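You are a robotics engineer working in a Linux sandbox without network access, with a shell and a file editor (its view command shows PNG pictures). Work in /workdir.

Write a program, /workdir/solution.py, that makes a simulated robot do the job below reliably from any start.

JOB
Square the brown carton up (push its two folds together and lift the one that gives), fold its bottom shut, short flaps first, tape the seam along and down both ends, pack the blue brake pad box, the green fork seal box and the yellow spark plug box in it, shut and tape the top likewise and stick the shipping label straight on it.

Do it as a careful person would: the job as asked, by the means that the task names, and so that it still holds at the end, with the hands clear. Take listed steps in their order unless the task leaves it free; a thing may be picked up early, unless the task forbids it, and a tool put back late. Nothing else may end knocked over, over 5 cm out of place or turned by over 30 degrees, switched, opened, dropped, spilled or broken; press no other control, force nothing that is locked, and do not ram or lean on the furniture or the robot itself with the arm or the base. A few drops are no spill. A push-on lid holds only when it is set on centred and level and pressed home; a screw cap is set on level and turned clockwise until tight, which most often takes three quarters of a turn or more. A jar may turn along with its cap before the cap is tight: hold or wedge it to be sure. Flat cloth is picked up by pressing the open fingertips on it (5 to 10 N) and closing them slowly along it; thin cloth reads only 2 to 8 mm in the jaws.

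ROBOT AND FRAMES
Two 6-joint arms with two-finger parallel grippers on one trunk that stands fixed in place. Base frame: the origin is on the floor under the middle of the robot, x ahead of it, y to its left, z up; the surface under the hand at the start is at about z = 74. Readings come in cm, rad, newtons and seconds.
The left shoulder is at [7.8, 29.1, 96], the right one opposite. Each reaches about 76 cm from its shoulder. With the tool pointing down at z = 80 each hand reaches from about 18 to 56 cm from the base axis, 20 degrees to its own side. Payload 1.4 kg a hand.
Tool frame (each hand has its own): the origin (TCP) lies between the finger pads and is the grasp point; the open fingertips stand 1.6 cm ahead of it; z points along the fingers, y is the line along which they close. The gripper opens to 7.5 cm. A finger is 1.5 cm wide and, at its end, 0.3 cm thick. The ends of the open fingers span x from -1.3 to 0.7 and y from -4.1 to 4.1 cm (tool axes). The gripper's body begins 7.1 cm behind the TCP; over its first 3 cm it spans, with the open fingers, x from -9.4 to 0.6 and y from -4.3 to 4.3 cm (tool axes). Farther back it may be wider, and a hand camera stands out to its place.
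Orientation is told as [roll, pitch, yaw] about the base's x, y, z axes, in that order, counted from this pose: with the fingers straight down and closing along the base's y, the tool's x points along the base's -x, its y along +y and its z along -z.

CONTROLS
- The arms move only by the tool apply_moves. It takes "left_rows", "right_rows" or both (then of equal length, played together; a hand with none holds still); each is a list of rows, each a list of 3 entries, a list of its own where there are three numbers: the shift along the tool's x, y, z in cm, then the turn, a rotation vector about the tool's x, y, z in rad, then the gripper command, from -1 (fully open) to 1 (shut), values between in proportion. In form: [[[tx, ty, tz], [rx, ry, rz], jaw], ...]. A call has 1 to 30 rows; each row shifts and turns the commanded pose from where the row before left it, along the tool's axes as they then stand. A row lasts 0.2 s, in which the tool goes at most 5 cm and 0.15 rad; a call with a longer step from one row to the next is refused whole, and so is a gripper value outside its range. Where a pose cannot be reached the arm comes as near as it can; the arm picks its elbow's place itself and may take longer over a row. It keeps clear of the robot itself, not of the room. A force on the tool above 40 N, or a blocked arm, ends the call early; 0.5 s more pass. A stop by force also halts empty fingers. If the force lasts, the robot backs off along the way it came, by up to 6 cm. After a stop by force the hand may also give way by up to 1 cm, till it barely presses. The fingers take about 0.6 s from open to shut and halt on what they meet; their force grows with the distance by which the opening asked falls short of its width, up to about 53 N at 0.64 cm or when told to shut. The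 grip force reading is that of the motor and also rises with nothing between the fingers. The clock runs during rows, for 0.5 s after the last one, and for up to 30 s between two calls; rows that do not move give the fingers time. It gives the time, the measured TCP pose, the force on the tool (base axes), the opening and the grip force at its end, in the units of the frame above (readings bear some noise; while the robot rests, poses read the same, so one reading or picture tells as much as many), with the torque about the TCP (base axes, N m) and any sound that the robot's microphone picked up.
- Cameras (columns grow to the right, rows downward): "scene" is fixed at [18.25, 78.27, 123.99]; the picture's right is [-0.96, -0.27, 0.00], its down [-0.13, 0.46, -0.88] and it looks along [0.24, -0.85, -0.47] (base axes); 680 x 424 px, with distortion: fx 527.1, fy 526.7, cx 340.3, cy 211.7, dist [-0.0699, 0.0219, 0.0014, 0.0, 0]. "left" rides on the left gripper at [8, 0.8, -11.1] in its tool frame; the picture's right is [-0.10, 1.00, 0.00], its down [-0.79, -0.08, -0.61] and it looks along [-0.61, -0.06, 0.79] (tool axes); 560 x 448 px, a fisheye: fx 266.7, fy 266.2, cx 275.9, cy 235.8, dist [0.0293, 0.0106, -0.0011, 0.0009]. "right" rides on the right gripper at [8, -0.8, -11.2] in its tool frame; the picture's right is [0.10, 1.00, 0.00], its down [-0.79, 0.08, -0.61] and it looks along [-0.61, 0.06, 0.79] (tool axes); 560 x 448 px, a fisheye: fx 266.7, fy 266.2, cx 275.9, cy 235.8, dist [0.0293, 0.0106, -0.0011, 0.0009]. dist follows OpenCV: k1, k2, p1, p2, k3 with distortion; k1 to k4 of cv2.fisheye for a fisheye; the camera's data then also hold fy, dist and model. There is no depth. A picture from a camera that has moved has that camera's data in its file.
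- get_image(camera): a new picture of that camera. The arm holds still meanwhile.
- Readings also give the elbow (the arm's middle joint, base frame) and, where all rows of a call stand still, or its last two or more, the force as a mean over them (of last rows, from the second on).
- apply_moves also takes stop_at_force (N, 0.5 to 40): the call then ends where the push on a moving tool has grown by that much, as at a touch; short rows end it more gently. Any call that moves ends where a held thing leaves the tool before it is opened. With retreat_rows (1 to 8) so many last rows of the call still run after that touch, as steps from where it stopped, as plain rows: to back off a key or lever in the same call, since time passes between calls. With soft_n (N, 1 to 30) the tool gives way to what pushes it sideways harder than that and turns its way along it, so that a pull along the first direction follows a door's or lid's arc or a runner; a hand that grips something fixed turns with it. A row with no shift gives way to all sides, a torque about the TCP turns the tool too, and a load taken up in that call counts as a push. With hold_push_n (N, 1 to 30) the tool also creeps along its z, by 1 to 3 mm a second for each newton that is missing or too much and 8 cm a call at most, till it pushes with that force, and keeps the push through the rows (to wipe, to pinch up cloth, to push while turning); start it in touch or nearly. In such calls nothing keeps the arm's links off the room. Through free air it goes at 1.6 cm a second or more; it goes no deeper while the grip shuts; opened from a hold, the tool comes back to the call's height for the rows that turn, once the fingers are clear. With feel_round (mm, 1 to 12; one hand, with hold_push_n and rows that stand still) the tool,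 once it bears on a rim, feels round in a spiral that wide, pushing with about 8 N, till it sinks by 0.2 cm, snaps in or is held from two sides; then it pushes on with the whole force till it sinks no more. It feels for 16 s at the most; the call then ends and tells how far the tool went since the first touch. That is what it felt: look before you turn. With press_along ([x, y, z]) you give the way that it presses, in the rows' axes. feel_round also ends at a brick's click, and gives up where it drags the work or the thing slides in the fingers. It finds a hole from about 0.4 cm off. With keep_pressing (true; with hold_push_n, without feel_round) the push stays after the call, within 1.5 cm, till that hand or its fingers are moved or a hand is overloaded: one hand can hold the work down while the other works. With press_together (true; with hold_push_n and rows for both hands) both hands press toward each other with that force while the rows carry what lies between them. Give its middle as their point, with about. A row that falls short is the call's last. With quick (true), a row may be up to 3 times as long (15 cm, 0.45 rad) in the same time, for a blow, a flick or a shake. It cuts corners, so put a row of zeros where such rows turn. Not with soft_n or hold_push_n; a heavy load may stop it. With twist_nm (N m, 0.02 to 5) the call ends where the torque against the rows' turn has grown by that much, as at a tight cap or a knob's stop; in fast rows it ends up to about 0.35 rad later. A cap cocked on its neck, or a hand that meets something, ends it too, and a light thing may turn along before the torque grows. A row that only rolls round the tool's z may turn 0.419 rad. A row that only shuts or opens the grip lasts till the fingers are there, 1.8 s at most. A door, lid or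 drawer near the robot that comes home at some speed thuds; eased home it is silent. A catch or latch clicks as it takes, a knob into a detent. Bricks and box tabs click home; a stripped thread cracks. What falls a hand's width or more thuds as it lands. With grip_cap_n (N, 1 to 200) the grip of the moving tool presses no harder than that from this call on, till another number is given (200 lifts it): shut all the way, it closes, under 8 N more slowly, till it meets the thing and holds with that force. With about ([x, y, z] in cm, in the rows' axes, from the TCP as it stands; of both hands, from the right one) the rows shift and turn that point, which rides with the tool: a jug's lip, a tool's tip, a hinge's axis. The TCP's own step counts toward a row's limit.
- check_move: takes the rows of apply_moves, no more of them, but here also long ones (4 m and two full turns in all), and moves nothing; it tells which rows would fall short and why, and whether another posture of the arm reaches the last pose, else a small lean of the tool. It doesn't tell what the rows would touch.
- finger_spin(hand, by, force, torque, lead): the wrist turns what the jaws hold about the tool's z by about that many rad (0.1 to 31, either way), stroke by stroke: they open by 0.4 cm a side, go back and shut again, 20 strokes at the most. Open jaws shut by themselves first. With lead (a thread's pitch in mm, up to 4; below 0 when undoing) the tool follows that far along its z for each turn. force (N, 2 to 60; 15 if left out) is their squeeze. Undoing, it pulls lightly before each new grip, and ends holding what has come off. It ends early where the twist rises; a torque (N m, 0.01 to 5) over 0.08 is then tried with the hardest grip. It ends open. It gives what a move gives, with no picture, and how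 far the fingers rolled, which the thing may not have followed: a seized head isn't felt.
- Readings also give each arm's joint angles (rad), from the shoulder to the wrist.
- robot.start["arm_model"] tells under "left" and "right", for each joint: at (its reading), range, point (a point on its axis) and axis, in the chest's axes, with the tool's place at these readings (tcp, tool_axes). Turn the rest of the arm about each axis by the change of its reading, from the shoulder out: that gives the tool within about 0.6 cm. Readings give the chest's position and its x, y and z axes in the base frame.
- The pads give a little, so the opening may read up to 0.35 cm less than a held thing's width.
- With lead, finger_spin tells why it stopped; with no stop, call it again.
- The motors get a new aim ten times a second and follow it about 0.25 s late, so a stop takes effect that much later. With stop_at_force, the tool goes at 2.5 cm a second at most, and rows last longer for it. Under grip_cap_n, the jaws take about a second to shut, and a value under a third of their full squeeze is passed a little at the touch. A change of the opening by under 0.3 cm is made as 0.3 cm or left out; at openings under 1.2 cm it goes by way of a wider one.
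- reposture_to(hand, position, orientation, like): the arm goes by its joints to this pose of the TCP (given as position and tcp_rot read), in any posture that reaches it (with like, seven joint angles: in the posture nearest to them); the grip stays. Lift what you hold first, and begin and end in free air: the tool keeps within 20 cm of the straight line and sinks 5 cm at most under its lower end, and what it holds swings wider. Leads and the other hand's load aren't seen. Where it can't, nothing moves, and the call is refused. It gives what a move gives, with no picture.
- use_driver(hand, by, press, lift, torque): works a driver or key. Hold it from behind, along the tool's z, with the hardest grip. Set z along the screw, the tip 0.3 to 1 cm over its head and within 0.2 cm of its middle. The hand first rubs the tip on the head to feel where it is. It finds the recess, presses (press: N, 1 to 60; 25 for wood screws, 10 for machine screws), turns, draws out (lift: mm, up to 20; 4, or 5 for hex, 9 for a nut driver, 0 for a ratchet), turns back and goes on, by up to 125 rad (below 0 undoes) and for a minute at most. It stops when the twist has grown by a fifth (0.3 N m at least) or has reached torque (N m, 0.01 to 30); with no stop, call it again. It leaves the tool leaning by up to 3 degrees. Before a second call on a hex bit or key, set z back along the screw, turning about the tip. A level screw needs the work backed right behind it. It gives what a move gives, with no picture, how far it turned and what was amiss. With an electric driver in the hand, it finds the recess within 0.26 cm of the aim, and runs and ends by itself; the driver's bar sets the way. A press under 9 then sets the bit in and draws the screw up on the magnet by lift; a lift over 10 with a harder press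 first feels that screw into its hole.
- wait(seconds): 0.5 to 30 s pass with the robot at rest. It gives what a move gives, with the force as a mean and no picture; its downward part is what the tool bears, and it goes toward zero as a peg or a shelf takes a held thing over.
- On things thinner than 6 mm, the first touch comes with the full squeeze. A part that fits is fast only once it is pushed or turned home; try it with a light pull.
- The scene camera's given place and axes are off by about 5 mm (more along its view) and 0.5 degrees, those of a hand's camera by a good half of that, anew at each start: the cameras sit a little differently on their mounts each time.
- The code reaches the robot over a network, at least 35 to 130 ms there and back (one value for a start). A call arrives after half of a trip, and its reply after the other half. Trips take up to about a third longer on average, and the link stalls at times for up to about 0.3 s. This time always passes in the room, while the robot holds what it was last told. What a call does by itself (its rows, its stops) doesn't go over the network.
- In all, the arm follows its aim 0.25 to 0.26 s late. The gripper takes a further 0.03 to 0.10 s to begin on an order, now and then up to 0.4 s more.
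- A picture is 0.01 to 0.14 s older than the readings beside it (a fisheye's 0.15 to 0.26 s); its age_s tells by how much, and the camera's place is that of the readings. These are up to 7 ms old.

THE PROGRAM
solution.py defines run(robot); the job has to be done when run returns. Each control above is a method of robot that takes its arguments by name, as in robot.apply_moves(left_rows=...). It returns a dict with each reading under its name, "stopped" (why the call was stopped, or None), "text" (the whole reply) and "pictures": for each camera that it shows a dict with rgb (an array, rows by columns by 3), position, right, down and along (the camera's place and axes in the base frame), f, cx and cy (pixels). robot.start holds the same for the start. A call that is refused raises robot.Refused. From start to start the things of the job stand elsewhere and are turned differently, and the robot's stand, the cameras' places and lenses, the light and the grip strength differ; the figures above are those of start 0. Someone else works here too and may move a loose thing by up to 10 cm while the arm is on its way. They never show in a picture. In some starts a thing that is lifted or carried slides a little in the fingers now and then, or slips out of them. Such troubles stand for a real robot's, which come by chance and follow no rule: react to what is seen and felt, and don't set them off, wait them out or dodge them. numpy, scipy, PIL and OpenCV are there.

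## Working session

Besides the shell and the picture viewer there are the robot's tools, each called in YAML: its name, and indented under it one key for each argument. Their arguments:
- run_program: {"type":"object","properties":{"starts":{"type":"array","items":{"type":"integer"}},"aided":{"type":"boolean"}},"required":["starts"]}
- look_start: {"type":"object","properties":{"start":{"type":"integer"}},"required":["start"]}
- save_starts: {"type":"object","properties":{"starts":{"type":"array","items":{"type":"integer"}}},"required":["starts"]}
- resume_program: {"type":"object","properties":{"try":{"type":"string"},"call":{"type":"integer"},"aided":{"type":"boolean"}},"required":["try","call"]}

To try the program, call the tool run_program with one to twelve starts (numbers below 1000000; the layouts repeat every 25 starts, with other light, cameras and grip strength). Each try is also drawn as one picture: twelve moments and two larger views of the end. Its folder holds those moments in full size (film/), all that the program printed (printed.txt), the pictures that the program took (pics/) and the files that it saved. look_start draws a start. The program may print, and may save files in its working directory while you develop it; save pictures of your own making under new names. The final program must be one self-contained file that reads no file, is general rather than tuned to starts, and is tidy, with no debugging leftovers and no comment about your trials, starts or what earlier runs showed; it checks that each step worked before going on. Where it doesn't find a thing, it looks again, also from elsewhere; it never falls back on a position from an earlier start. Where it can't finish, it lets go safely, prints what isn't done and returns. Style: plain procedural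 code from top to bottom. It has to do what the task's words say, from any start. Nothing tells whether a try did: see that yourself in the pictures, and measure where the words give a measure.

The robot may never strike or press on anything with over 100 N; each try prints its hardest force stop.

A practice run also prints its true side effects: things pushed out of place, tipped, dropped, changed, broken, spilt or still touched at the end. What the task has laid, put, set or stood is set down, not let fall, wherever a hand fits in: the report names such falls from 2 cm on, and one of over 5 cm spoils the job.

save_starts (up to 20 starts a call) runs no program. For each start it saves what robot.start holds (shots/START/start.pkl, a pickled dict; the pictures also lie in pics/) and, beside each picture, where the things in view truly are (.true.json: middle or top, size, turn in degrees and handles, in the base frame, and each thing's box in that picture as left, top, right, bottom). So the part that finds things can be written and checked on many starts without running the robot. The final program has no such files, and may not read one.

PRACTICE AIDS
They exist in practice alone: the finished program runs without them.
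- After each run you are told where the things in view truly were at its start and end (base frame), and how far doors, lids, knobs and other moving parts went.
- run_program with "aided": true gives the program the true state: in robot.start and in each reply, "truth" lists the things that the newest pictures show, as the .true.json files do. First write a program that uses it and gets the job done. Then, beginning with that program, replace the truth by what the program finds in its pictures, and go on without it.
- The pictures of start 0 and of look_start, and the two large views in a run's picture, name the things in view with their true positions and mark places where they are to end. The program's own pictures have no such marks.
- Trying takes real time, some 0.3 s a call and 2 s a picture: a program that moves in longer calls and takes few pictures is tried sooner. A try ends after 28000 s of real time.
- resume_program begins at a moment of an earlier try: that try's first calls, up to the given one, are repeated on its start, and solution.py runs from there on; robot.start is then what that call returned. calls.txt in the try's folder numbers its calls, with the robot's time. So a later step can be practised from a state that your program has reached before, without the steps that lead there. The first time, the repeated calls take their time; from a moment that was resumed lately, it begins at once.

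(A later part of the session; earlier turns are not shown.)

```bash
cd /workdir; cat src/c_plan.py src/g_tape.py
```

```text
# ---------------------------------------------------------------- planning

ROBOT = [block((-15, 13), (-40, 40), (60, 89)), block((-8, 5), (-5, 5), (89, 170))]
SHOULDER = {"left": block((3, 9), (27, 33), (89, 98)), "right": block((3, 9), (-33, -27), (89, 98))}
PARK = {"left": (vec(27, 36, 100), tool(15, 15)), "right": (vec(27, -44, 100), tool(-25, 15))}


def filled(parts, step):
    """Points all through convex sets of points."""
    points = np.vstack([np.linspace(a, b, int(norm(b - a) / 0.7) + 2) for part in parts for i, a in enumerate(part) for b in part[:i]])
    return points[np.unique(np.round(points / step), axis=0, return_index=True)[1]]


@functools.lru_cache(None)
def skin(gap):
    """Points all over the hand, in the tool's axes."""
    parts = hand_parts((np.zeros(3), np.eye(3)), gap)
    return np.vstack([filled(parts[:2], 1.3), filled(parts[2:], 2.0), *parts])


def figure(hand, goal, gap=None):
    """Points of the hand, its load and the arm; the thickness at each; the room wanted round each; the margin to the joints' limits."""
    q, margin = solve(hand, goal)
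    knees = skeleton(hand, q)
    own = np.vstack([skin(round(max(S.gap[hand], opening(hand) * bool(S.thing[hand])) if gap is None else gap, 1)), S.held[hand]])
    arm = np.vstack([np.linspace(a, b, n) for a, b, n in zip(knees, knees[1:], (9, 2, 9, 3, 2))])
    wanted = np.r_[np.clip((1.6 - own[:, 2]) / 7, 0.25, 1.5), np.full(len(arm), 2.0)]
    wanted[len(own) - len(S.held[hand]):len(own)] = 1.0
    return np.vstack([goal[0] + own @ goal[1].T, arm]), np.r_[np.zeros(len(own)), np.full(len(arm), 4.0)], wanted, margin


def other(hand):
    return HANDS[hand == "left"]


def surroundings(*but):
    return ROBOT + [b for name, blocks in S.room.items() if name not in but for b in blocks]


def ease(hand, goal, blocks, gap=None, beside=None, touching=False, passing=False):
    """How freely the arm stands at a pose: 1 or more is ample, below 0 it is out of reach or hits something.
    Where it is touching, the fingertips do not count; where it is only passing, the joints' limits do not."""
    points, thick, wanted, margin = figure(hand, goal, gap)
    if margin < 0.03:
        return (margin - 0.03) * 10 - 1
    keep = wanted > 0.25 if touching else wanted > 0
    points, thick, wanted = points[keep], thick[keep], wanted[keep]
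    near = [b for b in blocks if norm(b[0] - goal[0]) < norm(b[2]) + 45] or ROBOT
    free = min(((clearance(points, near) - thick) / wanted).min(), (margin - 0.03) / 0.22 + 9 * passing,
               (clearance(points[thick == 0], [SHOULDER[hand]]).min() - 3.5) / 2.5)
    if beside is not None:
        mine, theirs = ((np.arange(len(t)) % 2 == 0) | (t > 0) for t in (thick, beside[1]))
        gaps = cdist(points[mine], beside[0][theirs]) - thick[mine, None] - beside[1][theirs]
        free = min(free, gaps.min() / 2.5)
    return free


def choose(judge, middle, spread, tries=400, dear=0.1):
    """The numbers near middle for which the worst of the eases that judge yields is best, and that ease."""
    middle, spread, rng = np.array(middle, float), np.array(spread, float), np.random.default_rng(0)
    best, worth, worst = middle, -np.inf, None
    for k in range(tries):
        noise = spread * rng.normal(size=middle.shape) * (k > 0)
        x = middle + noise if k < tries / 3 else best + noise * 0.08 ** (k / tries) * (rng.random(middle.shape) < 0.6)
        cost, low = dear * np.mean(((x - middle) / spread) ** 2), 1.0
        for value in judge(x) if low - cost > worth else ():
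            low = min(low, value)
            if low - cost <= worth:
                break
        if low - cost > worth:
            best, worth, worst = x, low - cost, low
    return best, worst


def decide(what, judge, middle, spread, least=-0.3):
    x, worst = choose(judge, middle, spread)
    log("decide", what, x, round(float(worst), 2))
    if worst < least:
        raise Trouble(f"there is no room to {what}")
    return x


def mate(hand):
    return figure(other(hand), S.aim[other(hand)])


def plan(what, hand, pose_at, keys, blocks_at, gap_at, seeds, spread):
    """Plan how a hand goes through pose_at(numbers, t), with numbers chosen at the keys of t, the first key first.
    The search begins at each of the seeds. Gives route(t)."""
    spread, blocks_at, beside = np.array(spread, float), functools.lru_cache(None)(blocks_at), mate(hand)
    free = lambda x, t: ease(hand, pose_at(x, t), blocks_at(t), gap_at(t), beside, touching=True)
    low, found = -np.inf, None
    for first in sorted((choose(lambda x: [free(x, keys[0])], seed, spread, 200) for seed in seeds), key=lambda f: -f[1]):
        chosen, worst = {}, 1.0
        for t in keys:
            near = min(chosen, key=lambda k: abs(k - t), default=t)
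            start = chosen.get(near, first[0])
            chosen[t], value = choose(lambda x: (free(*a) for a in ((x, t), ((x + start) / 2, (t + near) / 2))), start, spread / 1.5, 300)
            worst = min(worst, value)
        low, found = max((low, found), (worst, chosen), key=lambda f: f[0])
        if low > 0.7:
            break
    log("plan", what, round(float(low), 2), *[f"{t:.0f}:{found[t].round().astype(int).tolist()}" for t in sorted(found)])
    if low < -0.2:
        raise Trouble(f"there is no room to {what}")
    ts = sorted(found)
    return lambda t: pose_at(vec(*(np.interp(t, ts, column) for column in np.array([found[k] for k in ts]).T)), t)


def leaning(x):
    """Tool axes from a tilt about x, a tilt about y and a heading."""
    return turn((x[0], x[1], 0)) @ tool(x[2])


def outward(hand, place, pitch, *more, spins=(0, 90, -90)):
    """Seeds for leaning that point a hand away from its shoulder."""
    yaw = heading(place - (6, 30 * side_of(hand), 0))
    return [vec(pitch * sin(yaw), -pitch * cos(yaw), yaw + spin, *more) for spin in spins]


def travel(hand, goal, gap=None):
    """Go through free air to a pose, round whatever stands in the way."""
    blocks, beside = surroundings(), mate(hand)
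    gaps = {None, gap}
    q0, q1 = solve(hand, S.aim[hand])[0], solve(hand, goal)[0]
    free = lambda q: min(ease(hand, calibrated(hand, q, S.cal[hand]), blocks, g, beside, passing=True) for g in gaps)
    e0, e1 = free(q0), free(q1)
    if solve(hand, goal)[1] < 0.01:
        log("REACH", hand, q1, goal[0])
        raise Trouble(f"a place is out of the {hand} hand's reach")

    def clear(a, b):
        n = int(np.abs(b - a).max() / 0.06) + 2
        for t in sorted(np.arange(1, n) / n, key=lambda t: (t * 7.3) % 1):
            q = a + (b - a) * t
            if free(q) < min(1.2, e0 - 0.05 + 3 * np.abs(q - q0).max(), e1 - 0.05 + 3 * np.abs(q - q1).max()):
                return False
        return True

    rng, trees = np.random.default_rng(0), ([[q0]], [[q1]])
    way = [q0, q1] if clear(q0, q1) else None
    for k in range(1500 * (way is None)):
        mine, theirs = trees[k % 2], trees[1 - k % 2]
        branch = mine[rng.integers(len(mine))]
        q = branch[-1] + rng.normal(size=6) * vec(0.2, 0.3, 0.25, 0.3, 0.3, 0.5) * rng.uniform(0.3, 1.6)
        if np.all((q > LIMITS[:, 0] + 0.1) & (q < LIMITS[:, 1] - 0.1)) and q[2] > CRANK + 0.3 and free(q) > 1.2 and clear(branch[-1], q):
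            mine.append(branch + [q])
            near = min(theirs, key=lambda b: norm(b[-1] - q))
            if clear(q, near[-1]):
                way = (mine[-1] + near[::-1])[::1 - 2 * (k % 2)]
                break
    if way is None:
        raise Trouble(f"the {hand} hand finds no free way")
    i = 1
    while i < len(way) - 1:
        i += 1 if not clear(way[i - 1], way[i + 1]) else 0 * len(way.pop(i))
    path = [calibrated(hand, q, S.cal[hand]) for a, b in zip(way, way[1:])
            for q in np.linspace(a, b, int(np.abs(b - a).max() / 0.075) + 3)[1:]]
    play({hand: path + [goal]}, gap=None if gap is None else {hand: gap})


def make_room(hand, *goals):
    """Park the other hand if it is in the way of these poses."""
    if min(ease(hand, goal, ROBOT, OPEN, mate(hand)) - ease(hand, goal, ROBOT, OPEN) for goal in goals) < -0.01:
        travel(other(hand), PARK[other(hand)])


def approach(hand, goal, gap=None, point=TIP):
    """Travel to a pose and come to rest there, ready to push with a point of the tool."""
    travel(hand, goal, gap)
    S.push[hand] = (np.zeros(3), point)
    settle(hand)


def let_go():
    """Stop pushing, open the hands that carry nothing, and draw both back a little."""
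    for hand in sorted(HANDS, key=opening, reverse=True):
        try:
            p, R = pose(hand)
            move(n=4, push={hand: np.zeros(3)}, gap={} if S.thing[hand] else {hand: min(OPEN, opening(hand) + 2)}, **{hand: (p, R)})
            ways = [(p + far * unit(way), R) for far in (5, 2.5) for way in (-R[:, 2], EZ - R[:, 2], EZ, EZ - EX)]
            move(v=1, **{hand: max(ways, key=lambda goal: min(0.3, ease(hand, goal, surroundings("carton"), None, mate(hand), passing=True)))})
        except Trouble:
            pass


def attempt(step, *args, tries=4):
    """Do a step; where it goes wrong, let go and begin it afresh."""
    for left in reversed(range(tries)):
        try:
            log("==", step.__name__, *[a for a in args if np.ndim(a) == 0] if not any(isinstance(a, tuple) for a in args) else "")
            return step(*args)
        except Trouble as trouble:
            log("TROUBLE", trouble)
            let_go()
            if not left:
                raise


def foremost(normal, R, gap=0.0):
    """The point of the fingertips that first meets a face (tool axes)."""
    corners = TIP + np.array([(x, y * (gap / 2 + 0.3), 0) for x in (-0.8, 0.8) for y in (-1, 1)])
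    heights = corners @ R.T @ normal
    weights = np.exp((heights.min() - heights) / 0.15)
    return weights @ corners / weights.sum()


def fingertips(place, normal, R, gap=0.0):
    """The pose in which the fingertips touch a face at a place."""
    return at(place, R, foremost(normal, R, gap))


# ---------------------------------------------------------------- the tape gun

# The gun is carried about in a grip from behind the handle, but taping needs the reverse grip.
HANDLE = vec(-19.5, 3.2, 0)
WORK_GRIP = (HANDLE, tool(180, -20))
ROLLER, GUN_HIGH = 1.15, TABLE + 2.9
END = LONG / 2 + BOARD + ROLLER


def gripping(gun, grip, up=0.0):
    return within(gun, *grip[0]) + up * EZ, gun[1] @ grip[1]


def in_tool(grip, points):
    return (points - grip[0]) @ grip[1]


def note_gun(x):
    S.spot["gun"], S.room["gun"] = x, carried(upright(*x, GUN_HIGH), GUN)


def seek_gun(x, y):
    """Look for the gun round a place, from elsewhere if need be."""
    S.room.pop("gun", None)
    for turned, reach in ((0, 15), (30, 20), (-20, 24)):
        zone = corners(block((x - reach, x + reach), (y - 0.8 * reach, y + 0.8 * reach), (GUN_HIGH, GUN_HIGH)))
        found = find_gun([watch("right", zone, reach, 12 + reach, turned)], around(x, y, reach + 18))
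        if found is not None:
            return note_gun(found)
    raise Trouble("the tape gun was not found")


def locate_gun():
    seek_gun(*within(upright(*S.spot["gun"], 0), -14, 5, 0)[:2])


def take_gun(grip):
    approach("right", gripping(upright(*S.spot["gun"], GUN_HIGH), grip, 6), OPEN)
    cam = look("right"); keep(cam, 'gun%d' % S.robot.n)
    x, share = refine([cam], [hued(cam, RED, 17)], GUN_RED, S.spot["gun"], GUN_HIGH)
    log("gun again", x - S.spot["gun"], share)
    if share < 0.35:
        raise Trouble("the tape gun has moved")
    gun = upright(*x, GUN_HIGH)
    move(v=1, right=gripping(gun, grip))
    settle("right")
    if not shut("right", 200, 1.5, 2.8):
        raise Trouble("the tape gun's handle is not between the fingers")
    del S.room["gun"]
    S.grip = grip
    carry("right", "gun", in_tool(grip, filled([corners(b) for b in GUN], 2.0)), (4.5, in_tool(grip, vec(-13, 4.5, 0))))
    S.push["right"] = (np.zeros(3), in_tool(grip, np.zeros(3)))
    move(v=1, right=gripping(gun, grip, 3)); th('gun', ['right'])
    keep(look("right"), 'held%d' % S.robot.n)


def put_gun(x):
    gun, grip = upright(*x, GUN_HIGH), S.grip
    travel("right", gripping(gun, grip, 3))
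    settle("right")
    S.push["right"] = (np.zeros(3), S.load["right"][1])
    move(v=0.5, right=gripping(gun, grip), push=dict(right=-5 * EZ)); th('put', ['right'])
    carry("right", None)
    S.push["right"] = (np.zeros(3), TIP)
    stay("right", n=5, gap=dict(right=OPEN))
    move(v=2, right=gripping(gun, grip, 6))
    note_gun(x)


def move_gun(x):
    """Take the gun from behind and set it down at x, y and heading."""
    if not S.thing["right"]:
        locate_gun()
        grip, blocks = lambda p: (HANDLE - max(p[1], 0) * EX, tool(0, p[0])), surroundings("gun")
        ways = list(itertools.product((upright(*S.spot["gun"], GUN_HIGH), upright(*x, GUN_HIGH)), (6, 0)))
        take_gun(grip(decide("take the gun", lambda p: (ease("right", gripping(gun, grip(p), up), blocks, OPEN) for gun, up in ways), (20, 0), (12, 1))))
    put_gun(x)
    locate_gun()
    if norm(S.spot["gun"][:2] - x[:2]) > 3 or abs(wrap(S.spot["gun"][2] - x[2])) > 8:
        raise Trouble("the tape gun does not lie where it was put")


def gun_rest(flat):
    """A place for the gun out of the carton's way, where it can be taken in either grip."""
    base, blocks = lying(*flat, 2), surroundings("gun", "carton", "table")
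    busy = [(within(base, 0, -18, 0), base[1], vec(14, 8, 9))] + [(*upright(*S.spot[k], TABLE), vec(17, 13, 9)) for k in ("work", "turning")]
    points = filled([corners(b) for b in GUN], 3.0)

    def spot(x):
        return vec(*within(upright(*x, 0), *-HANDLE)[:2], x[2])

    def judge(x):
        gun = upright(*spot(x), GUN_HIGH)
        feet = gun[0] + corners(*GUN[:2]) @ gun[1].T
        yield min(feet[:, 0].min() - (flat[0] - 15), feet[:, 1].min() - (flat[1] - 63)) / 2
        yield clearance(gun[0] + points @ gun[1].T, busy + blocks).min() / 4
        for grip, up in itertools.product(((HANDLE, tool(0, 30)), WORK_GRIP), (0, 6)):
            yield ease("right", gripping(gun, grip, up), blocks, OPEN)

    return spot(decide("set the gun down", judge, (flat[0] - 11, flat[1] - 50, 30), (5, 5, 15)))


# ---------------------------------------------------------------- taping

def taping(along, high, lean):
    """The tool's pose with the roller's axis this far along the seam and this high over the carton's top."""
    u, v = -EZ * cos(lean) - EY * sin(lean), EZ * sin(lean) - EY * cos(lean)
    return world(gripping((along * EY + (TOP + high) * EZ, np.column_stack([u, v, np.cross(u, v)])), WORK_GRIP))


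def roll(along, high, lean, force=(0, 0, 0), v=0.5):
    """Move the roller, going over to a force; gives the sounds of the tape."""
    move(v=v, n=3, right=taping(along, high, lean), push=dict(right=way(*force)), lenient=1)
    G = world((np.zeros(3), np.eye(3)))[1]
    log('roll', along, high, lean, G.T @ miss("right"), np.round(G.T @ S.last['right_contact_force']), truth().get('brown carton', {}).get('centre'), trail('right'))


def press_shut():
    """Press both long flaps down with the left hand astride the seam."""
    pose_at = lambda x, high: world(at(vec(0, 5, TOP + high), tool(-90, x[0]), TIP))
    blocks = surroundings("carton") + carton_with({FAR: 90, NEAR: 90})
    x = decide("press the flaps shut", lambda x: (ease("left", pose_at(x, high), blocks, OPEN, touching=True) for high in (0, 7)), (25,), (8,))
    approach("left", pose_at(x, 7), OPEN)
    confirm()
    move(v=1, left=pose_at(x, 3.8))
    force = bearable("left", pose_at(x, 0), -14 * EZ)
    move(v=0.4, left=pose_at(x, 1.5), gap=dict(left=6), push=dict(left=0.8 * force), lenient=2); th('p2', ['left'])
    move(v=0.4, left=pose_at(x, 0), gap=dict(left=4.5), push=dict(left=force), lenient=2); th('p3', ['left']); log('force', force)
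    if miss("left")[2] > 1.2:
        raise Trouble("the long flaps do not shut")
    note_flaps({FAR: 90, NEAR: 90})
    confirm(3.0)


def steady(lean):
    """Bear on the top beyond the seam with the left hand, leaving the left end free for the gun."""
    pose_at = lambda x, high: fingertips(world((vec(x[3], x[4], TOP + high), np.eye(3)))[0], EZ, leaning(x))
    gun = [figure("right", taping(*a)) for a in ((END, -5.5, lean), (END, ROLLER + 0.6, lean), (10.3, ROLLER, lean))]
    blocks = surroundings()

    def judge(x):
        yield (6.8 - x[3]) / 1.5
        yield (9 - x[4]) / 2
        for beside in gun:
            yield ease("left", pose_at(x, 0), blocks, 0, beside, True)
        yield ease("left", pose_at(x, 4), blocks, 0, gun[2], True)

    x = decide("steady the carton", judge, (*outward("left", S.place[0], 45, spins=(0,))[0], 4.5, 4), (20, 20, 60, 1, 3))
    return functools.partial(pose_at, x)


def tape(lean=45, down=5.8):
    """Run the gun's roller up the right end, along the seam and down the left end, and pull away to part the tape."""
    if not S.thing["right"]:
        to_work((FAR, NEAR))
        locate_gun()
        take_gun(WORK_GRIP)
    approach("right", taping(-END - 4, -down, 0), point=in_tool(WORK_GRIP, np.zeros(3)))
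    press_shut()
    holder = steady(lean)
    roll(-END - 1, -down, 0)
    settle("right")
    roll(-END, -down, 0, (0, 5, 0))
    roll(-END, -1.2, 0, (0, 5, 0))
    roll(-END - 0.5, -1.2, 0)
    roll(-END - 0.5, ROLLER + 0.6, 0)
    roll(-10.3, ROLLER + 0.6, 0)
    settle("right")
    roll(-10.3, ROLLER, 0, (0, 0, -5.5))
    roll(-3, ROLLER, 0, (0, 0, -5.5))
    stay("left", push=dict(left=np.zeros(3)))
    move(v=1, left=shifted(S.aim["left"], way(0, 4, 4))); th('let go')
    travel("left", PARK["left"])
    roll(10.3, ROLLER, lean, (0, 0, -5.5)); th('top')
    checkpoint('top')
    approach("left", holder(4), 0)
    move(v=0.5, left=holder(0), push=dict(left=bearable("left", holder(0), -13 * EZ)), lenient=2); th('steady')
    roll(10.3, ROLLER + 0.6, lean)
    roll(END + 0.6, ROLLER + 0.6, lean)
    roll(END + 0.6, -1.0, lean)
    settle("right")
    roll(END, -1.0, lean, (0, -5, 0))
    roll(END, -down, lean, (0, -5, 0))
    roll(END + 1.5, -down, lean)
    roll(END + 11, -down + 3, lean, v=1); th('cut')
    move(v=1, left=holder(4), push=dict(left=np.zeros(3)))
    travel("left", PARK["left"])
```

```bash
cd /workdir; cat src/c_see.py src/d_find.py
```

```text
# ---------------------------------------------------------------- seeing

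TABLE = 74.0
CARD = vec(0.19, -0.29)     # the carton's colour: logs of red and of blue over green, beside the bench's
RED, ORANGE = -2, -38       # hues: the directions of such colours


def project(cam, points):
    c = (np.atleast_2d(points) - cam["position"]) @ cam["axes"]
    k = cam["dist"]
    if cam["fisheye"]:
        r = np.hypot(c[:, 0], c[:, 1]) + 1e-9
        t = np.arctan2(r, c[:, 2])
        g = np.minimum(t * (1 + k[0] * t**2 + k[1] * t**4 + k[2] * t**6 + k[3] * t**8), 4) / r
        x, y = c[:, 0] * g, c[:, 1] * g
    else:
        a, b = (c[:, :2] / np.maximum(c[:, 2:], 1.0)).T
        r2 = np.minimum(a * a + b * b, 1.5)
        g = 1 + k[0] * r2 + k[1] * r2**2 + k[4] * r2**3
        x, y = a * g + 2 * k[2] * a * b + k[3] * (r2 + 2 * a * a), b * g + k[2] * (r2 + 2 * b * b) + 2 * k[3] * a * b
    return np.column_stack([cam["f"] * x + cam["cx"], cam["fy"] * y + cam["cy"]])


def rays(cam, px):
    px = np.atleast_2d(np.asarray(px, float))
    x, y = (px[:, 0] - cam["cx"]) / cam["f"], (px[:, 1] - cam["cy"]) / cam["fy"]
    k = cam["dist"]
    if cam["fisheye"]:
        t = r = np.hypot(x, y) + 1e-9
        for _ in range(8):
            t = r / (1 + k[0] * t**2 + k[1] * t**4 + k[2] * t**6 + k[3] * t**8)
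        c = np.column_stack([np.sin(t) * x / r, np.sin(t) * y / r, np.cos(t)])
    else:
        a, b = x, y
        for _ in range(8):
            r2 = a * a + b * b
            g = 1 + k[0] * r2 + k[1] * r2**2 + k[4] * r2**3
            a, b = (x - 2 * k[2] * a * b - k[3] * (r2 + 2 * a * a)) / g, (y - k[2] * (r2 + 2 * b * b) - 2 * k[3] * a * b) / g
        c = unit(np.column_stack([a, b, np.ones_like(a)]))
    return c @ cam["axes"].T


def sample(image, px):
    """The image's values at pixels (any shape by 2); 0 outside it."""
    flat = np.asarray(px, np.float32).reshape(-1, 2)
    rows = np.resize(flat, (len(flat) // 1000 + 1, 1000, 2))
    return cv2.remap(image, rows, None, cv2.INTER_LINEAR).reshape(-1, *image.shape[2:])[:len(flat)].reshape(px.shape[:-1] + image.shape[2:])


def placed(cam, cal, goal=None):
    """The picture with its camera where a calibration puts it (or where it would be with the tool at goal)."""
    p, R = goal or (calibrated(cam["name"], cam["joints"], cal) if cam["name"] in HANDS else (np.zeros(3), np.eye(3)))
    return dict(cam, position=p + R @ (cam["mount"][0] + cal[12:15]), axes=R @ turn(cal[15:18]) @ cam["mount"][1])


def develop(name, picture):
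    """A picture with its camera's true place, its colours beside the bench's, and where the robot does not hide the room."""
    axes = Rotation.from_matrix(np.column_stack([picture[k] for k in ("right", "down", "along")])).as_matrix()
    p, R = reading(name) if name in HANDS else (np.zeros(3), np.eye(3))
    cam = dict(picture, name=name, fisheye=picture.get("model") == "fisheye", mount=(R.T @ (picture["position"] - p), R.T @ axes),
               joints=joints(name) if name in HANDS else None)
    cam = placed(cam, S.cal[name])
    rgb = picture["rgb"].astype(np.float32)
    free = np.ones(rgb.shape[:2], np.uint8)
    for hand in HANDS:
        own = hand == name
        parts = hand_parts(pose(hand), opening(hand))
        load = [pose(hand)[0] + S.held[hand][::len(S.held[hand]) // 60 + 1] @ pose(hand)[1].T] if S.thing[hand] and not own else []
        for part in parts[:4] if own else parts + arm_parts(hand) + load:
            dense = (part[:, None] + (part[None] - part[:, None]) * np.linspace(0, 0.5, 4)[:, None, None, None]).reshape(-1, 3)
            dense = dense[unit(dense - cam["position"]) @ cam["axes"][:, 2] > 0.1]
            if len(dense):
                cv2.fillConvexPoly(free, cv2.convexHull(project(cam, dense).clip(-3000, 3000).astype(np.int32)), 0)
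    if cam["fisheye"]:
        v, u = np.indices(free.shape)
        free[np.hypot(u - cam["cx"], v - cam["cy"]) > 1.13 * cam["f"]] = 0
    cam["free"] = cv2.erode(free, np.ones((5, 5), np.uint8), borderValue=0).astype(np.float32)
    tint = np.log((rgb[..., [0, 2]] + 10) / (rgb[..., [1]] + 10))
    grey = (rgb[..., 1] > 110) & (rgb.max(2) < 252) & (norm(tint - (0.03, -0.07), axis=2) < 0.17) & (free > 0)
    if grey.sum() > 2000:
        S.white[name] = np.median(tint[grey], axis=0)
    cam["tint"] = tint - S.white.get(name, np.zeros(2, np.float32))
    return cam


def learn_eye(cam):
    """Note how far inside the part of the picture that the hand leaves free each pixel lies."""
    inside = np.pad(cam["free"], 1).astype(np.uint8)
    room = cv2.distanceTransform(inside, cv2.DIST_L2, 3) - cv2.distanceTransform(1 - inside, cv2.DIST_L2, 3)
    S.eye[cam["name"]] = {k: v for k, v in cam.items() if k not in ("rgb", "tint", "free")} | {"room": room[1:-1, 1:-1]}


def look(name):
    return develop(name, S.robot.get_image(camera=name)["pictures"][name])


def vantage(hand, points, back, high, turned=0.0):
    """A free pose from which the hand's camera sees the points: about this far back from them toward the shoulder,
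    or turned from that way, and this high over them."""
    eye, middle = S.eye[hand], np.mean(points, axis=0)
    blocks, beside = surroundings(), mate(hand)
    yaw = heading(middle - (6, 30 * side_of(hand), 0)) + turned
    pose_at = lambda x: at(middle + rot(EZ, yaw) @ x[3:], tool(*x[:3]), eye["mount"][0])

    def judge(x):
        cam = placed(eye, S.cal[hand], pose_at(x))
        yield 4 * np.mean(np.clip(sample(eye["room"], project(cam, points)) / 15, 0, 1)) - 3
        yield 4 * ease(hand, pose_at(x), blocks, OPEN, beside) - 4.6

    return pose_at(choose(judge, (yaw, deg(math.atan2(back, high)) - 15, 0, -back, 0, high), (25, 15, 35, 4, 4, 3), 300, 0.3)[0])


def watch(hand, points, *how):
    """Go to a vantage and take a picture."""
    travel(hand, vantage(hand, points, *how), OPEN)
    stay(hand, n=1)
    return look(hand)


def likeness(cam, colour):
    """1 where the picture has this colour, falling to 0 at the bench's grey and as far off in any other way."""
    d = cam["tint"] - np.float32(colour)
    way = unit(colour).astype(np.float32)
    return np.clip(1 - np.hypot(d @ way, 1.5 * (d @ (way[::-1] * np.float32((1, -1))))) / norm(colour), 0, 0.8).astype(np.float32) / 0.8


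def hued(cam, hue, width=22):
    """1 where the picture has a strong colour of this hue."""
    a, b = cam["tint"][..., 0], cam["tint"][..., 1]
    off = np.abs(wrap(np.degrees(np.arctan2(b, a)) - hue))
    return (np.clip((width - off) / 10 + 0.5, 0, 1) * np.clip((np.hypot(a, b) - 0.15) / 0.25, 0, 1)).astype(np.float32)


def edge_samples(blocks, step):
    """Points on the blocks' edges: block number, place in half sizes, and the axis that the edge runs along."""
    out = []
    for k, (_, _, s) in enumerate(blocks):
        for i in np.flatnonzero(s > 0.6):
            for t in np.linspace(-1, 1, int(2 * s[i] / step) + 3)[1:-1]:
                out += [(k, *np.roll((t, a, b), i), i) for a in (-1, 1) for b in (-1, 1)]
    out = np.array(out)
    return out[:, 0].astype(int), out[:, 1:4], out[:, 4].astype(int)


def edge_points(blocks, samples):
    k, u, i = samples
    c, A, s = (np.array(part) for part in zip(*blocks))
    return c[k] + np.einsum("nij,nj->ni", A[k], u * s[k]), A[k, :, i]


def outline(cam, blocks, points, tangents, hiding=()):
    """Which edge points lie on the blocks' visible outline, with their pixels and outward normals."""
    px = project(cam, points)
    n = unit((project(cam, points + 0.05 * tangents) - px)[:, ::-1] * (1, -1) + 1e-9)
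    toward = points - cam["position"]
    i = np.flatnonzero((sample(cam["free"], px) > 0.9) & (unit(toward) @ cam["axes"][:, 2] > 0.2)
                       & (depth(cam["position"], unit(toward), hiding) > norm(toward, axis=1)))
    hit = [np.isfinite(depth(cam["position"], rays(cam, px[i] + k * n[i]), blocks)) for k in (-2.5, -0.08, 0.08, 2.5)]
    way = 1 * (hit[0] & hit[1] & ~hit[2] & ~hit[3]) - 1 * (~hit[0] & ~hit[1] & hit[2] & hit[3])
    i, way = i[way != 0], way[way != 0]
    return i, px[i], n[i] * way[:, None]


def find_steps(cam, field, px, n, reach):
    """How far along the normals the field falls most, and by how much."""
    s = np.arange(-reach - 3, reach + 3.01, 0.5)
    spots = px[:, None] + s[None, :, None] * n[:, None]
    along = (n[:, ::-1] * (1, -1))[:, None]
    profile = sum(sample(field, spots + k * along) for k in (-1, 0, 1)) / 3
    fall = cv2.filter2D(profile, -1, np.float32([[1, 2, 3, 3, 2, 0, -2, -3, -3, -2, -1]]) / 11) * (sample(cam["free"], spots) > 0.9)
    fall, s = fall[:, 5:-5], s[5:-5]
    k = (fall * (1 - 0.3 * (s / reach) ** 2))[:, 1:-1].argmax(1) + 1
    a, b, c = (fall[np.arange(len(k)), k + d] for d in (-1, 0, 1))
    return s[k] + 0.5 * np.clip((c - a) / (2 * np.maximum(2 * b - a - c, 1e-6)), -1, 1), b


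def fit(build, x, prior, spread, fields, reaches=(12, 12, 7, 4, 3, 3), step=1.2, hiding=()):
    """Fit build(x) = (blocks, pictures) to the outlines in the fields. Gives x, and each picture's share of outline met."""
    x, spread = np.array(x, float), np.asarray(spread, float)
    samples = edge_samples(build(x)[0], step)
    for reach in reaches:
        blocks, cams = build(x)
        points, tangents = edge_points(blocks, samples)
        found, shares = [], []
        for cam, field in zip(cams, fields):
            i, px, n = outline(cam, blocks, points, tangents, hiding)
            off, height = find_steps(cam, field, px, n, reach) if len(i) else (np.zeros(0), np.zeros(0))
            good = height > 0.25
            found.append((i[good], px[good], n[good], off[good]))
            shares.append(np.sum(good & (np.abs(off) < 1.6)) / max(len(i), 12))
        slopes = []
        for d in np.diag(spread * 1e-3):
            blocks, cams = build(x + d)
            points = edge_points(blocks, samples)[0]
            slopes.append(np.concatenate([((project(cam, points[i]) - px) * n).sum(1) for cam, (i, px, n, _) in zip(cams, found)]) / 1e-3)
        J, off = np.array(slopes).T, np.concatenate([f[3] for f in found])
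        dx, scale = np.zeros(len(x)), max(0.8, reach / 3)
        for _ in range(4):
            w = 1 / (1 + ((off - J @ dx) / scale) ** 2) ** 2 / scale**2
            dx = np.linalg.solve(J.T @ (w[:, None] * J) + np.eye(len(x)), J.T @ (w * off) + (prior - x) / spread)
        x = x + dx * spread
    return x, np.array(shares)


def plan_view(cams, fields, z, box=(15, 85, -85, 50), cell=0.5):
    """The fields seen from above on a level plane: the grid's x and y, their mean and where anything was seen."""
    X, Y = np.meshgrid(np.arange(*box[:2], cell), np.arange(*box[2:], cell), indexing="ij")
    points = np.column_stack([X.ravel(), Y.ravel(), np.full(X.size, z)])
    total, seen = np.zeros(X.size), np.zeros(X.size)
    for cam, field in zip(cams, fields):
        px = project(cam, points)
        w = sample(cam["free"], px) * (unit(points - cam["position"]) @ cam["axes"][:, 2] > 0.2)
        total, seen = total + w * sample(field, px), seen + w
    return X, Y, (total / np.maximum(seen, 1e-3)).reshape(X.shape), seen.reshape(X.shape) > 0.5


def best_rectangle(view, size, yaws, rim=2.0):
    """Middle, heading and score (1: perfect) of the rectangle that is most like the field inside and least round it."""
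    X, Y, value, seen = view
    cell, evidence = X[1, 0] - X[0, 0], np.where(seen, 2 * value - 1, 0).astype(np.float32)
    r = int((norm(size) / 2 + rim) / cell) + 1
    u, v = np.mgrid[-r:r + 1, -r:r + 1] * cell
    best = (-np.inf,)
    for yaw in yaws:
        out = np.maximum(np.abs(u * cos(yaw) + v * sin(yaw)) - size[0] / 2, np.abs(v * cos(yaw) - u * sin(yaw)) - size[1] / 2)
        kernel = 1.0 * (out < 0) - 1.0 * ((out > 0) & (out < rim))
        score = cv2.filter2D(evidence, -1, np.float32(kernel / np.abs(kernel).sum()), borderType=cv2.BORDER_CONSTANT)
        k = np.unravel_index(score.argmax(), score.shape)
        best = max(best, (score[k], X[k], Y[k], yaw))
    return vec(*best[1:]), best[0]


# ---------------------------------------------------------------- the carton

LONG, WIDE, BOARD, FLAP = 22.0, 15.0, 0.35, 7.5


def panels(place, square, bottom=(0, 0, 0, 0), top=(0, 0, 0, 0)):
    """Blocks of the front, left, back and right wall, each followed by its bottom and its top flap.
    The carton's x runs from its bottom to its top, its y along the front wall, its z toward the back wall."""
    lean = WIDE * vec(0, -cos(square), sin(square))
    a, b = (LONG * EY - lean) / 2, (-LONG * EY - lean) / 2
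    ring, out = [b, a, a + lean, b + lean, b], []
    for i in range(4):
        along = unit(ring[i + 1] - ring[i])
        inward = vec(0, -along[2], along[1])
        middle = (ring[i] + ring[i + 1] - BOARD * inward) / 2
        half, hinge = (WIDE / 2, 4.7) if i % 2 else (LONG / 2, 5.1)
        out.append((middle, np.column_stack([EX, along, inward]), vec(hinge, half, BOARD / 2)))
        for end, angle in ((-1, bottom[i]), (1, top[i])):
            u, n = end * EX * cos(angle) + inward * sin(angle), end * inward * cos(angle) - EX * sin(angle)
            out.append((middle + end * hinge * EX + u * FLAP / 2, np.column_stack([u, along, n]), vec(FLAP / 2, half - 0.3, BOARD / 2)))
    return [(place[0] + place[1] @ c, place[1] @ A, s) for c, A, s in out]


def resting(place, shape):
    """The pose lowered or raised onto the bench."""
    return shifted(place, EZ * (TABLE - min(c[2] - np.abs(A[2]) @ s for c, A, s in panels(place, *shape))))


def lying(x, y, yaw, square):
    """The carton's pose when it lies on its front wall, whose middle is at x, y."""
    R = rot(EZ, yaw)
    return vec(x, y, TABLE + BOARD) + R @ vec(0, -cos(square), sin(square)) * WIDE / 2, R


# ---------------------------------------------------------------- finding the gun, the boxes and the label

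# The gun's axes: origin in its roller, x from the handle to the nose, y toward the roll, z along the roller.
GUN = [block((-15.7, -5.1), (0.6, 11.1), (-2.9, 2.9)), block((-6, 1.2), (-1.2, 3.5), (-2.9, 2.9)), block((-29.4, -15), (1.9, 4.5), (-1.6, 1.6))]
HUB = vec(-10.4, 5.85, 2.4)
GUN_RED = [block((-29.3, -16.7), (2.15, 4.25), (-1.35, 1.35))] + [(HUB, rot(EZ, a), vec(3.7, 0.72, 0.05)) for a in np.arange(0, 180, 22.5)]
BOXES = {"blue": (133, vec(9.5, 5.0, 2.8)), "green": (-151, vec(7.5, 5.6, 2.6)), "yellow": (-85, vec(9.0, 2.6, 2.6))}
TRAY_FLOOR, LABEL_HIGH, LABEL = TABLE + 0.4, TABLE + 7.5, vec(11.4, 7.6)


def refine(cams, fields, blocks, x, z, reaches=(12, 8, 5, 3, 3), step=0.8, hiding=()):
    """x, y and heading of a thing that stands level, and the best share of its outline that a picture shows there."""
    x, shares = fit(lambda x: (carried(upright(*x, z), blocks), cams), x, vec(*x), (1.5, 1.5, 8), fields, reaches, step, hiding)
    return x, shares.max()


def around(x, y, reach):
    return x - reach, x + reach, y - reach, y + reach


def find_gun(cams, zone):
    """x, y and heading of the gun on the bench, or None."""
    fields = [hued(cam, RED, 17) for cam in cams]
    (x, y, yaw), score = best_rectangle(plan_view(cams, fields, TABLE + 3.8, zone), (13, 3), range(0, 180, 5), 1.5)
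    both = [vec(*within(upright(x, y, a, 0), 22.8, -3.2, 0)[:2], a) for a in (yaw, yaw - 180)]
    hub = lambda x: within(upright(*x, TABLE + 2.9), *HUB) + 2 * np.vstack([np.eye(3), -np.eye(3)]) * (1, 1, 0)
    x = max(both, key=lambda x: sum(sample(field, project(cam, hub(x))).sum() for cam, field in zip(cams, fields)))
    x, share = refine(cams, fields, GUN_RED, x, TABLE + 2.9, (20, 12, 8, 5, 3, 3))
    log("gun", x, round(float(score), 2), round(float(share), 2))
    return x if share > 0.45 else None


def find_tray(cams, zone):
    """The block that the tray and the boxes in it take up."""
    X, Y, value, seen = plan_view(cams, [hued(cam, ORANGE, 12) for cam in cams], TABLE + 1.2, zone)
    count, parts, stats, _ = cv2.connectedComponentsWithStats(np.uint8(seen & (value > 0.5)))
    if count < 2 or stats[1:, 4].max() < 300:
        return None
    part = parts == 1 + stats[1:, 4].argmax()
    (x, y), size, yaw = cv2.minAreaRect(np.float32(np.column_stack([X[part], Y[part]])))
    log("tray", vec(x, y, yaw), vec(*size))
    return vec(x, y, TABLE + 0.7), rot(EZ, yaw), vec(size[0] / 2 + 0.25, size[1] / 2 + 0.25, 0.7)


def find_box(cams, name, zone, floor=TRAY_FLOOR):
    """x, y and heading of a box, or None. Its top is coloured but for a white band along one side."""
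    hue, size = BOXES[name]
    own = [cv2.morphologyEx(hued(cam, hue, 14 if name == "yellow" else 25), cv2.MORPH_CLOSE, np.ones((5, 5))) for cam in cams]
    x, score = best_rectangle(plan_view(cams, own, floor + size[2], zone, 0.25), size[:2] * (1, 0.7), range(0, 180, 5), 0.8)
    fields = [np.maximum(mine, np.clip(1 - hued(cam, ORANGE, 25) - bench(cam), 0, 1)) for cam, mine in zip(cams, own)]
    x, share = refine(cams, fields, [(np.zeros(3), np.eye(3), size / 2)], x, floor + size[2] / 2, step=0.5)
    log(name, x, round(float(score), 2), round(float(share), 2))
    return x if share > 0.3 and score > 0.35 else None


def brightness(cam):
    """Each pixel's brightness beside the bench's."""
    light = cam["rgb"][..., 1].astype(np.float32)
    return light / np.percentile(light[(norm(cam["tint"], axis=2) < 0.15) & (cam["free"] > 0) & (light > 90)], 75)


def bench(cam):
    """1 where the picture is grey and no brighter than the bench."""
    light = brightness(cam)
    return np.float32(np.clip((0.25 - norm(cam["tint"], axis=2)) / 0.1, 0, 1) * np.clip(np.minimum((1.1 - light) / 0.05, (light - 0.5) / 0.2), 0, 1))


def whiteness(cam):
    light = cv2.morphologyEx(np.float32(brightness(cam) * (norm(cam["tint"], axis=2) < 0.25)), cv2.MORPH_CLOSE, np.ones((5, 5)))
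    return np.clip((light - 0.5) / 0.6, 0, 1)


def find_label(cams, zone):
    """x, y and heading of the label on its dark feeder (away from the end that overhangs), or None."""
    dark = [np.float32(np.clip((0.75 - brightness(cam)) / 0.12, 0, 1) * (norm(cam["tint"], axis=2) < 0.45)) for cam in cams]
    X, Y, value, seen = plan_view(cams, dark, LABEL_HIGH, zone)
    light = plan_view(cams, [whiteness(cam) for cam in cams], LABEL_HIGH, zone)[2]
    u, v = np.mgrid[-20:21, -20:21] * 0.5
    best = (-np.inf,)
    for yaw in range(-60, 61, 4):
        a, b = u * cos(yaw) + v * sin(yaw), np.abs(v * cos(yaw) - u * sin(yaw))
        inside, rim = (np.abs(a) < 5.2) & (b < 3.3), (a > -2.8) & (a < 7.8) & (b < 5.6) & ((a > 6.2) | (b > 4.3))
        score = np.minimum(*(cv2.filter2D(np.float32(f * seen), -1, np.float32(k / k.sum()), borderType=cv2.BORDER_CONSTANT) for f, k in ((light, inside), (value, rim))))
        k = np.unravel_index(score.argmax(), score.shape)
        best = max(best, (score[k], X[k], Y[k], yaw))
    x, share = refine(cams, [whiteness(cam) for cam in cams], [(np.zeros(3), np.eye(3), vec(*LABEL, 0.02) / 2)], best[1:], LABEL_HIGH, (8, 5, 3, 3), 0.5)
    log("label", x, round(float(best[0]), 2), round(float(share), 2))
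    return x if share > 0.45 and best[0] > 0.5 else None


# ---------------------------------------------------------------- finding the carton

def cardboard(cam):
    """1 where the picture shows the carton or tape."""
    a, b = cv2.GaussianBlur(cam["tint"], (0, 0), 1.0).transpose(2, 0, 1)
    hue, strength = np.degrees(np.arctan2(b, a)), np.hypot(a, b)
    ends = np.minimum(hue + 74, np.interp(strength, (0.45, 0.6), (-36, -46)) - hue)
    return np.float32(np.clip(ends / 8 + 0.5, 0, 1) * np.clip((strength - 0.1) / 0.2, 0, 1))


def note_carton(place, shape):
    S.place, S.shape, S.room["carton"] = place, shape, panels(place, *shape)


def with_flaps(shape, angles):
    return shape[0], shape[1], tuple(angles.get(k, a) for k, a in enumerate(shape[2]))


def find_carton(cams, place, shape, loose=(), squares=()):
    """The carton's pose and shape near the expected ones, and how well they fit (1: wholly).
    The upper flaps named in loose may stand at other angles, and the corner at any of the angles in squares."""
    fields, hiding = [cardboard(cam) for cam in cams], [b for name in ("feeder", "gun") for b in S.room.get(name, [])]

    def model(x):
        now = with_flaps((x[3], *shape[1:]), dict(zip(loose, x[4:])))
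        return resting((place[0] + (x[0], x[1], 0), rot(EZ, x[2]) @ place[1]), now), now

    views = []
    for cam, field in zip(cams, fields):
        v, u = np.nonzero(cam["free"][::9, ::9] > 0.5)
        dirs = rays(cam, 9.0 * np.column_stack([u, v]))
        keep = np.isfinite(depth(cam["position"], dirs, [(place[0], np.eye(3), vec(30, 34, 16))])) | (norm(cam["position"] - place[0]) < 45)
        keep &= np.isinf(depth(cam["position"], dirs, hiding))
        views.append((cam["position"], dirs[keep], 2 * field[9 * v, 9 * u][keep] - 1, min(1.0, 100 / max(1, np.sum(field[9 * v, 9 * u][keep])))))

    def covered(x):
        now = model(x)
        return [(values[np.isfinite(depth(origin, dirs, panels(now[0], *now[1])))], w) for origin, dirs, values, w in views]

    x = prior = vec(0, 0, 0, shape[0], *(shape[2][k] for k in loose))
    worth = lambda x: sum(values.sum() * w for values, w in covered(x)) - 0.15 * norm(x[:3] / (1, 1, 3))
    for size in (4, 2, 1):
        for i, offsets in ((3, np.array(squares) - x[3]), (1, size * np.arange(-3, 4)), (0, size * np.arange(-3, 4)), (2, 2.5 * size * np.arange(-3, 4))):
            x = max([x] + [x + d * np.eye(len(x))[i] for d in offsets], key=worth)

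    def build(x):
        now, errors = model(x[:len(prior)]), x[len(prior):].reshape(-1, 3)
        return panels(now[0], *now[1]), [dict(cam, position=cam["position"] + e) for cam, e in zip(cams, errors)]

    start = np.r_[x, np.zeros(3 * len(cams))]
    spread = np.r_[1, 1, 3, 1.5, np.full(len(loose), 6), np.repeat([0.15 if cam["name"] == "scene" else 0.05 for cam in cams], 3)]
    x, shares = fit(build, start, start, spread, fields, (18, 12, 7, 4, 3, 3), hiding=hiding)
    x = x[:len(prior)]
    inside = [np.mean(values > 0) for values, _ in covered(x) if len(values) > 15]
    log("carton", x, shares, np.array(inside), *dev_carton(*model(x)))
    return *model(x), min(np.sort(shares)[-2:].mean() / 0.7, (np.mean(inside or [0]) - 0.6) / 0.3, 1.0)


def survey(loose=(), squares=()):
    """Look at the carton with the scene's camera and with each free hand, from elsewhere if need be."""
    free = [hand for hand in HANDS if not S.thing[hand]]
    for back, high, turned in ((26, 22, 0), (30, 28, 20), (22, 30, -15)):
        for hand in free:
            travel(hand, vantage(hand, corners(*S.room["carton"]), back, high, turned * side_of(hand)), OPEN)
        stay(*HANDS, n=1)
        place, shape, quality = find_carton([look(name) for name in S.cal], S.place, S.shape, loose, squares)
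        if quality > 0.6:
            return note_carton(place, shape)
    raise Trouble("the carton was not found")


def confirm(limit=1.0):
    """Look at the carton from where the hands are, and give up the step if it is not where it was."""
    place, shape, quality = find_carton([look(name) for name in S.cal], S.place, S.shape)
    moved = norm(place[0] - S.place[0]) + 0.15 * norm(turn_of(place[1] @ S.place[1].T))
    if quality > 0.6:
        note_carton(place, shape)
        if moved > limit:
            raise Trouble("the carton has moved")
```

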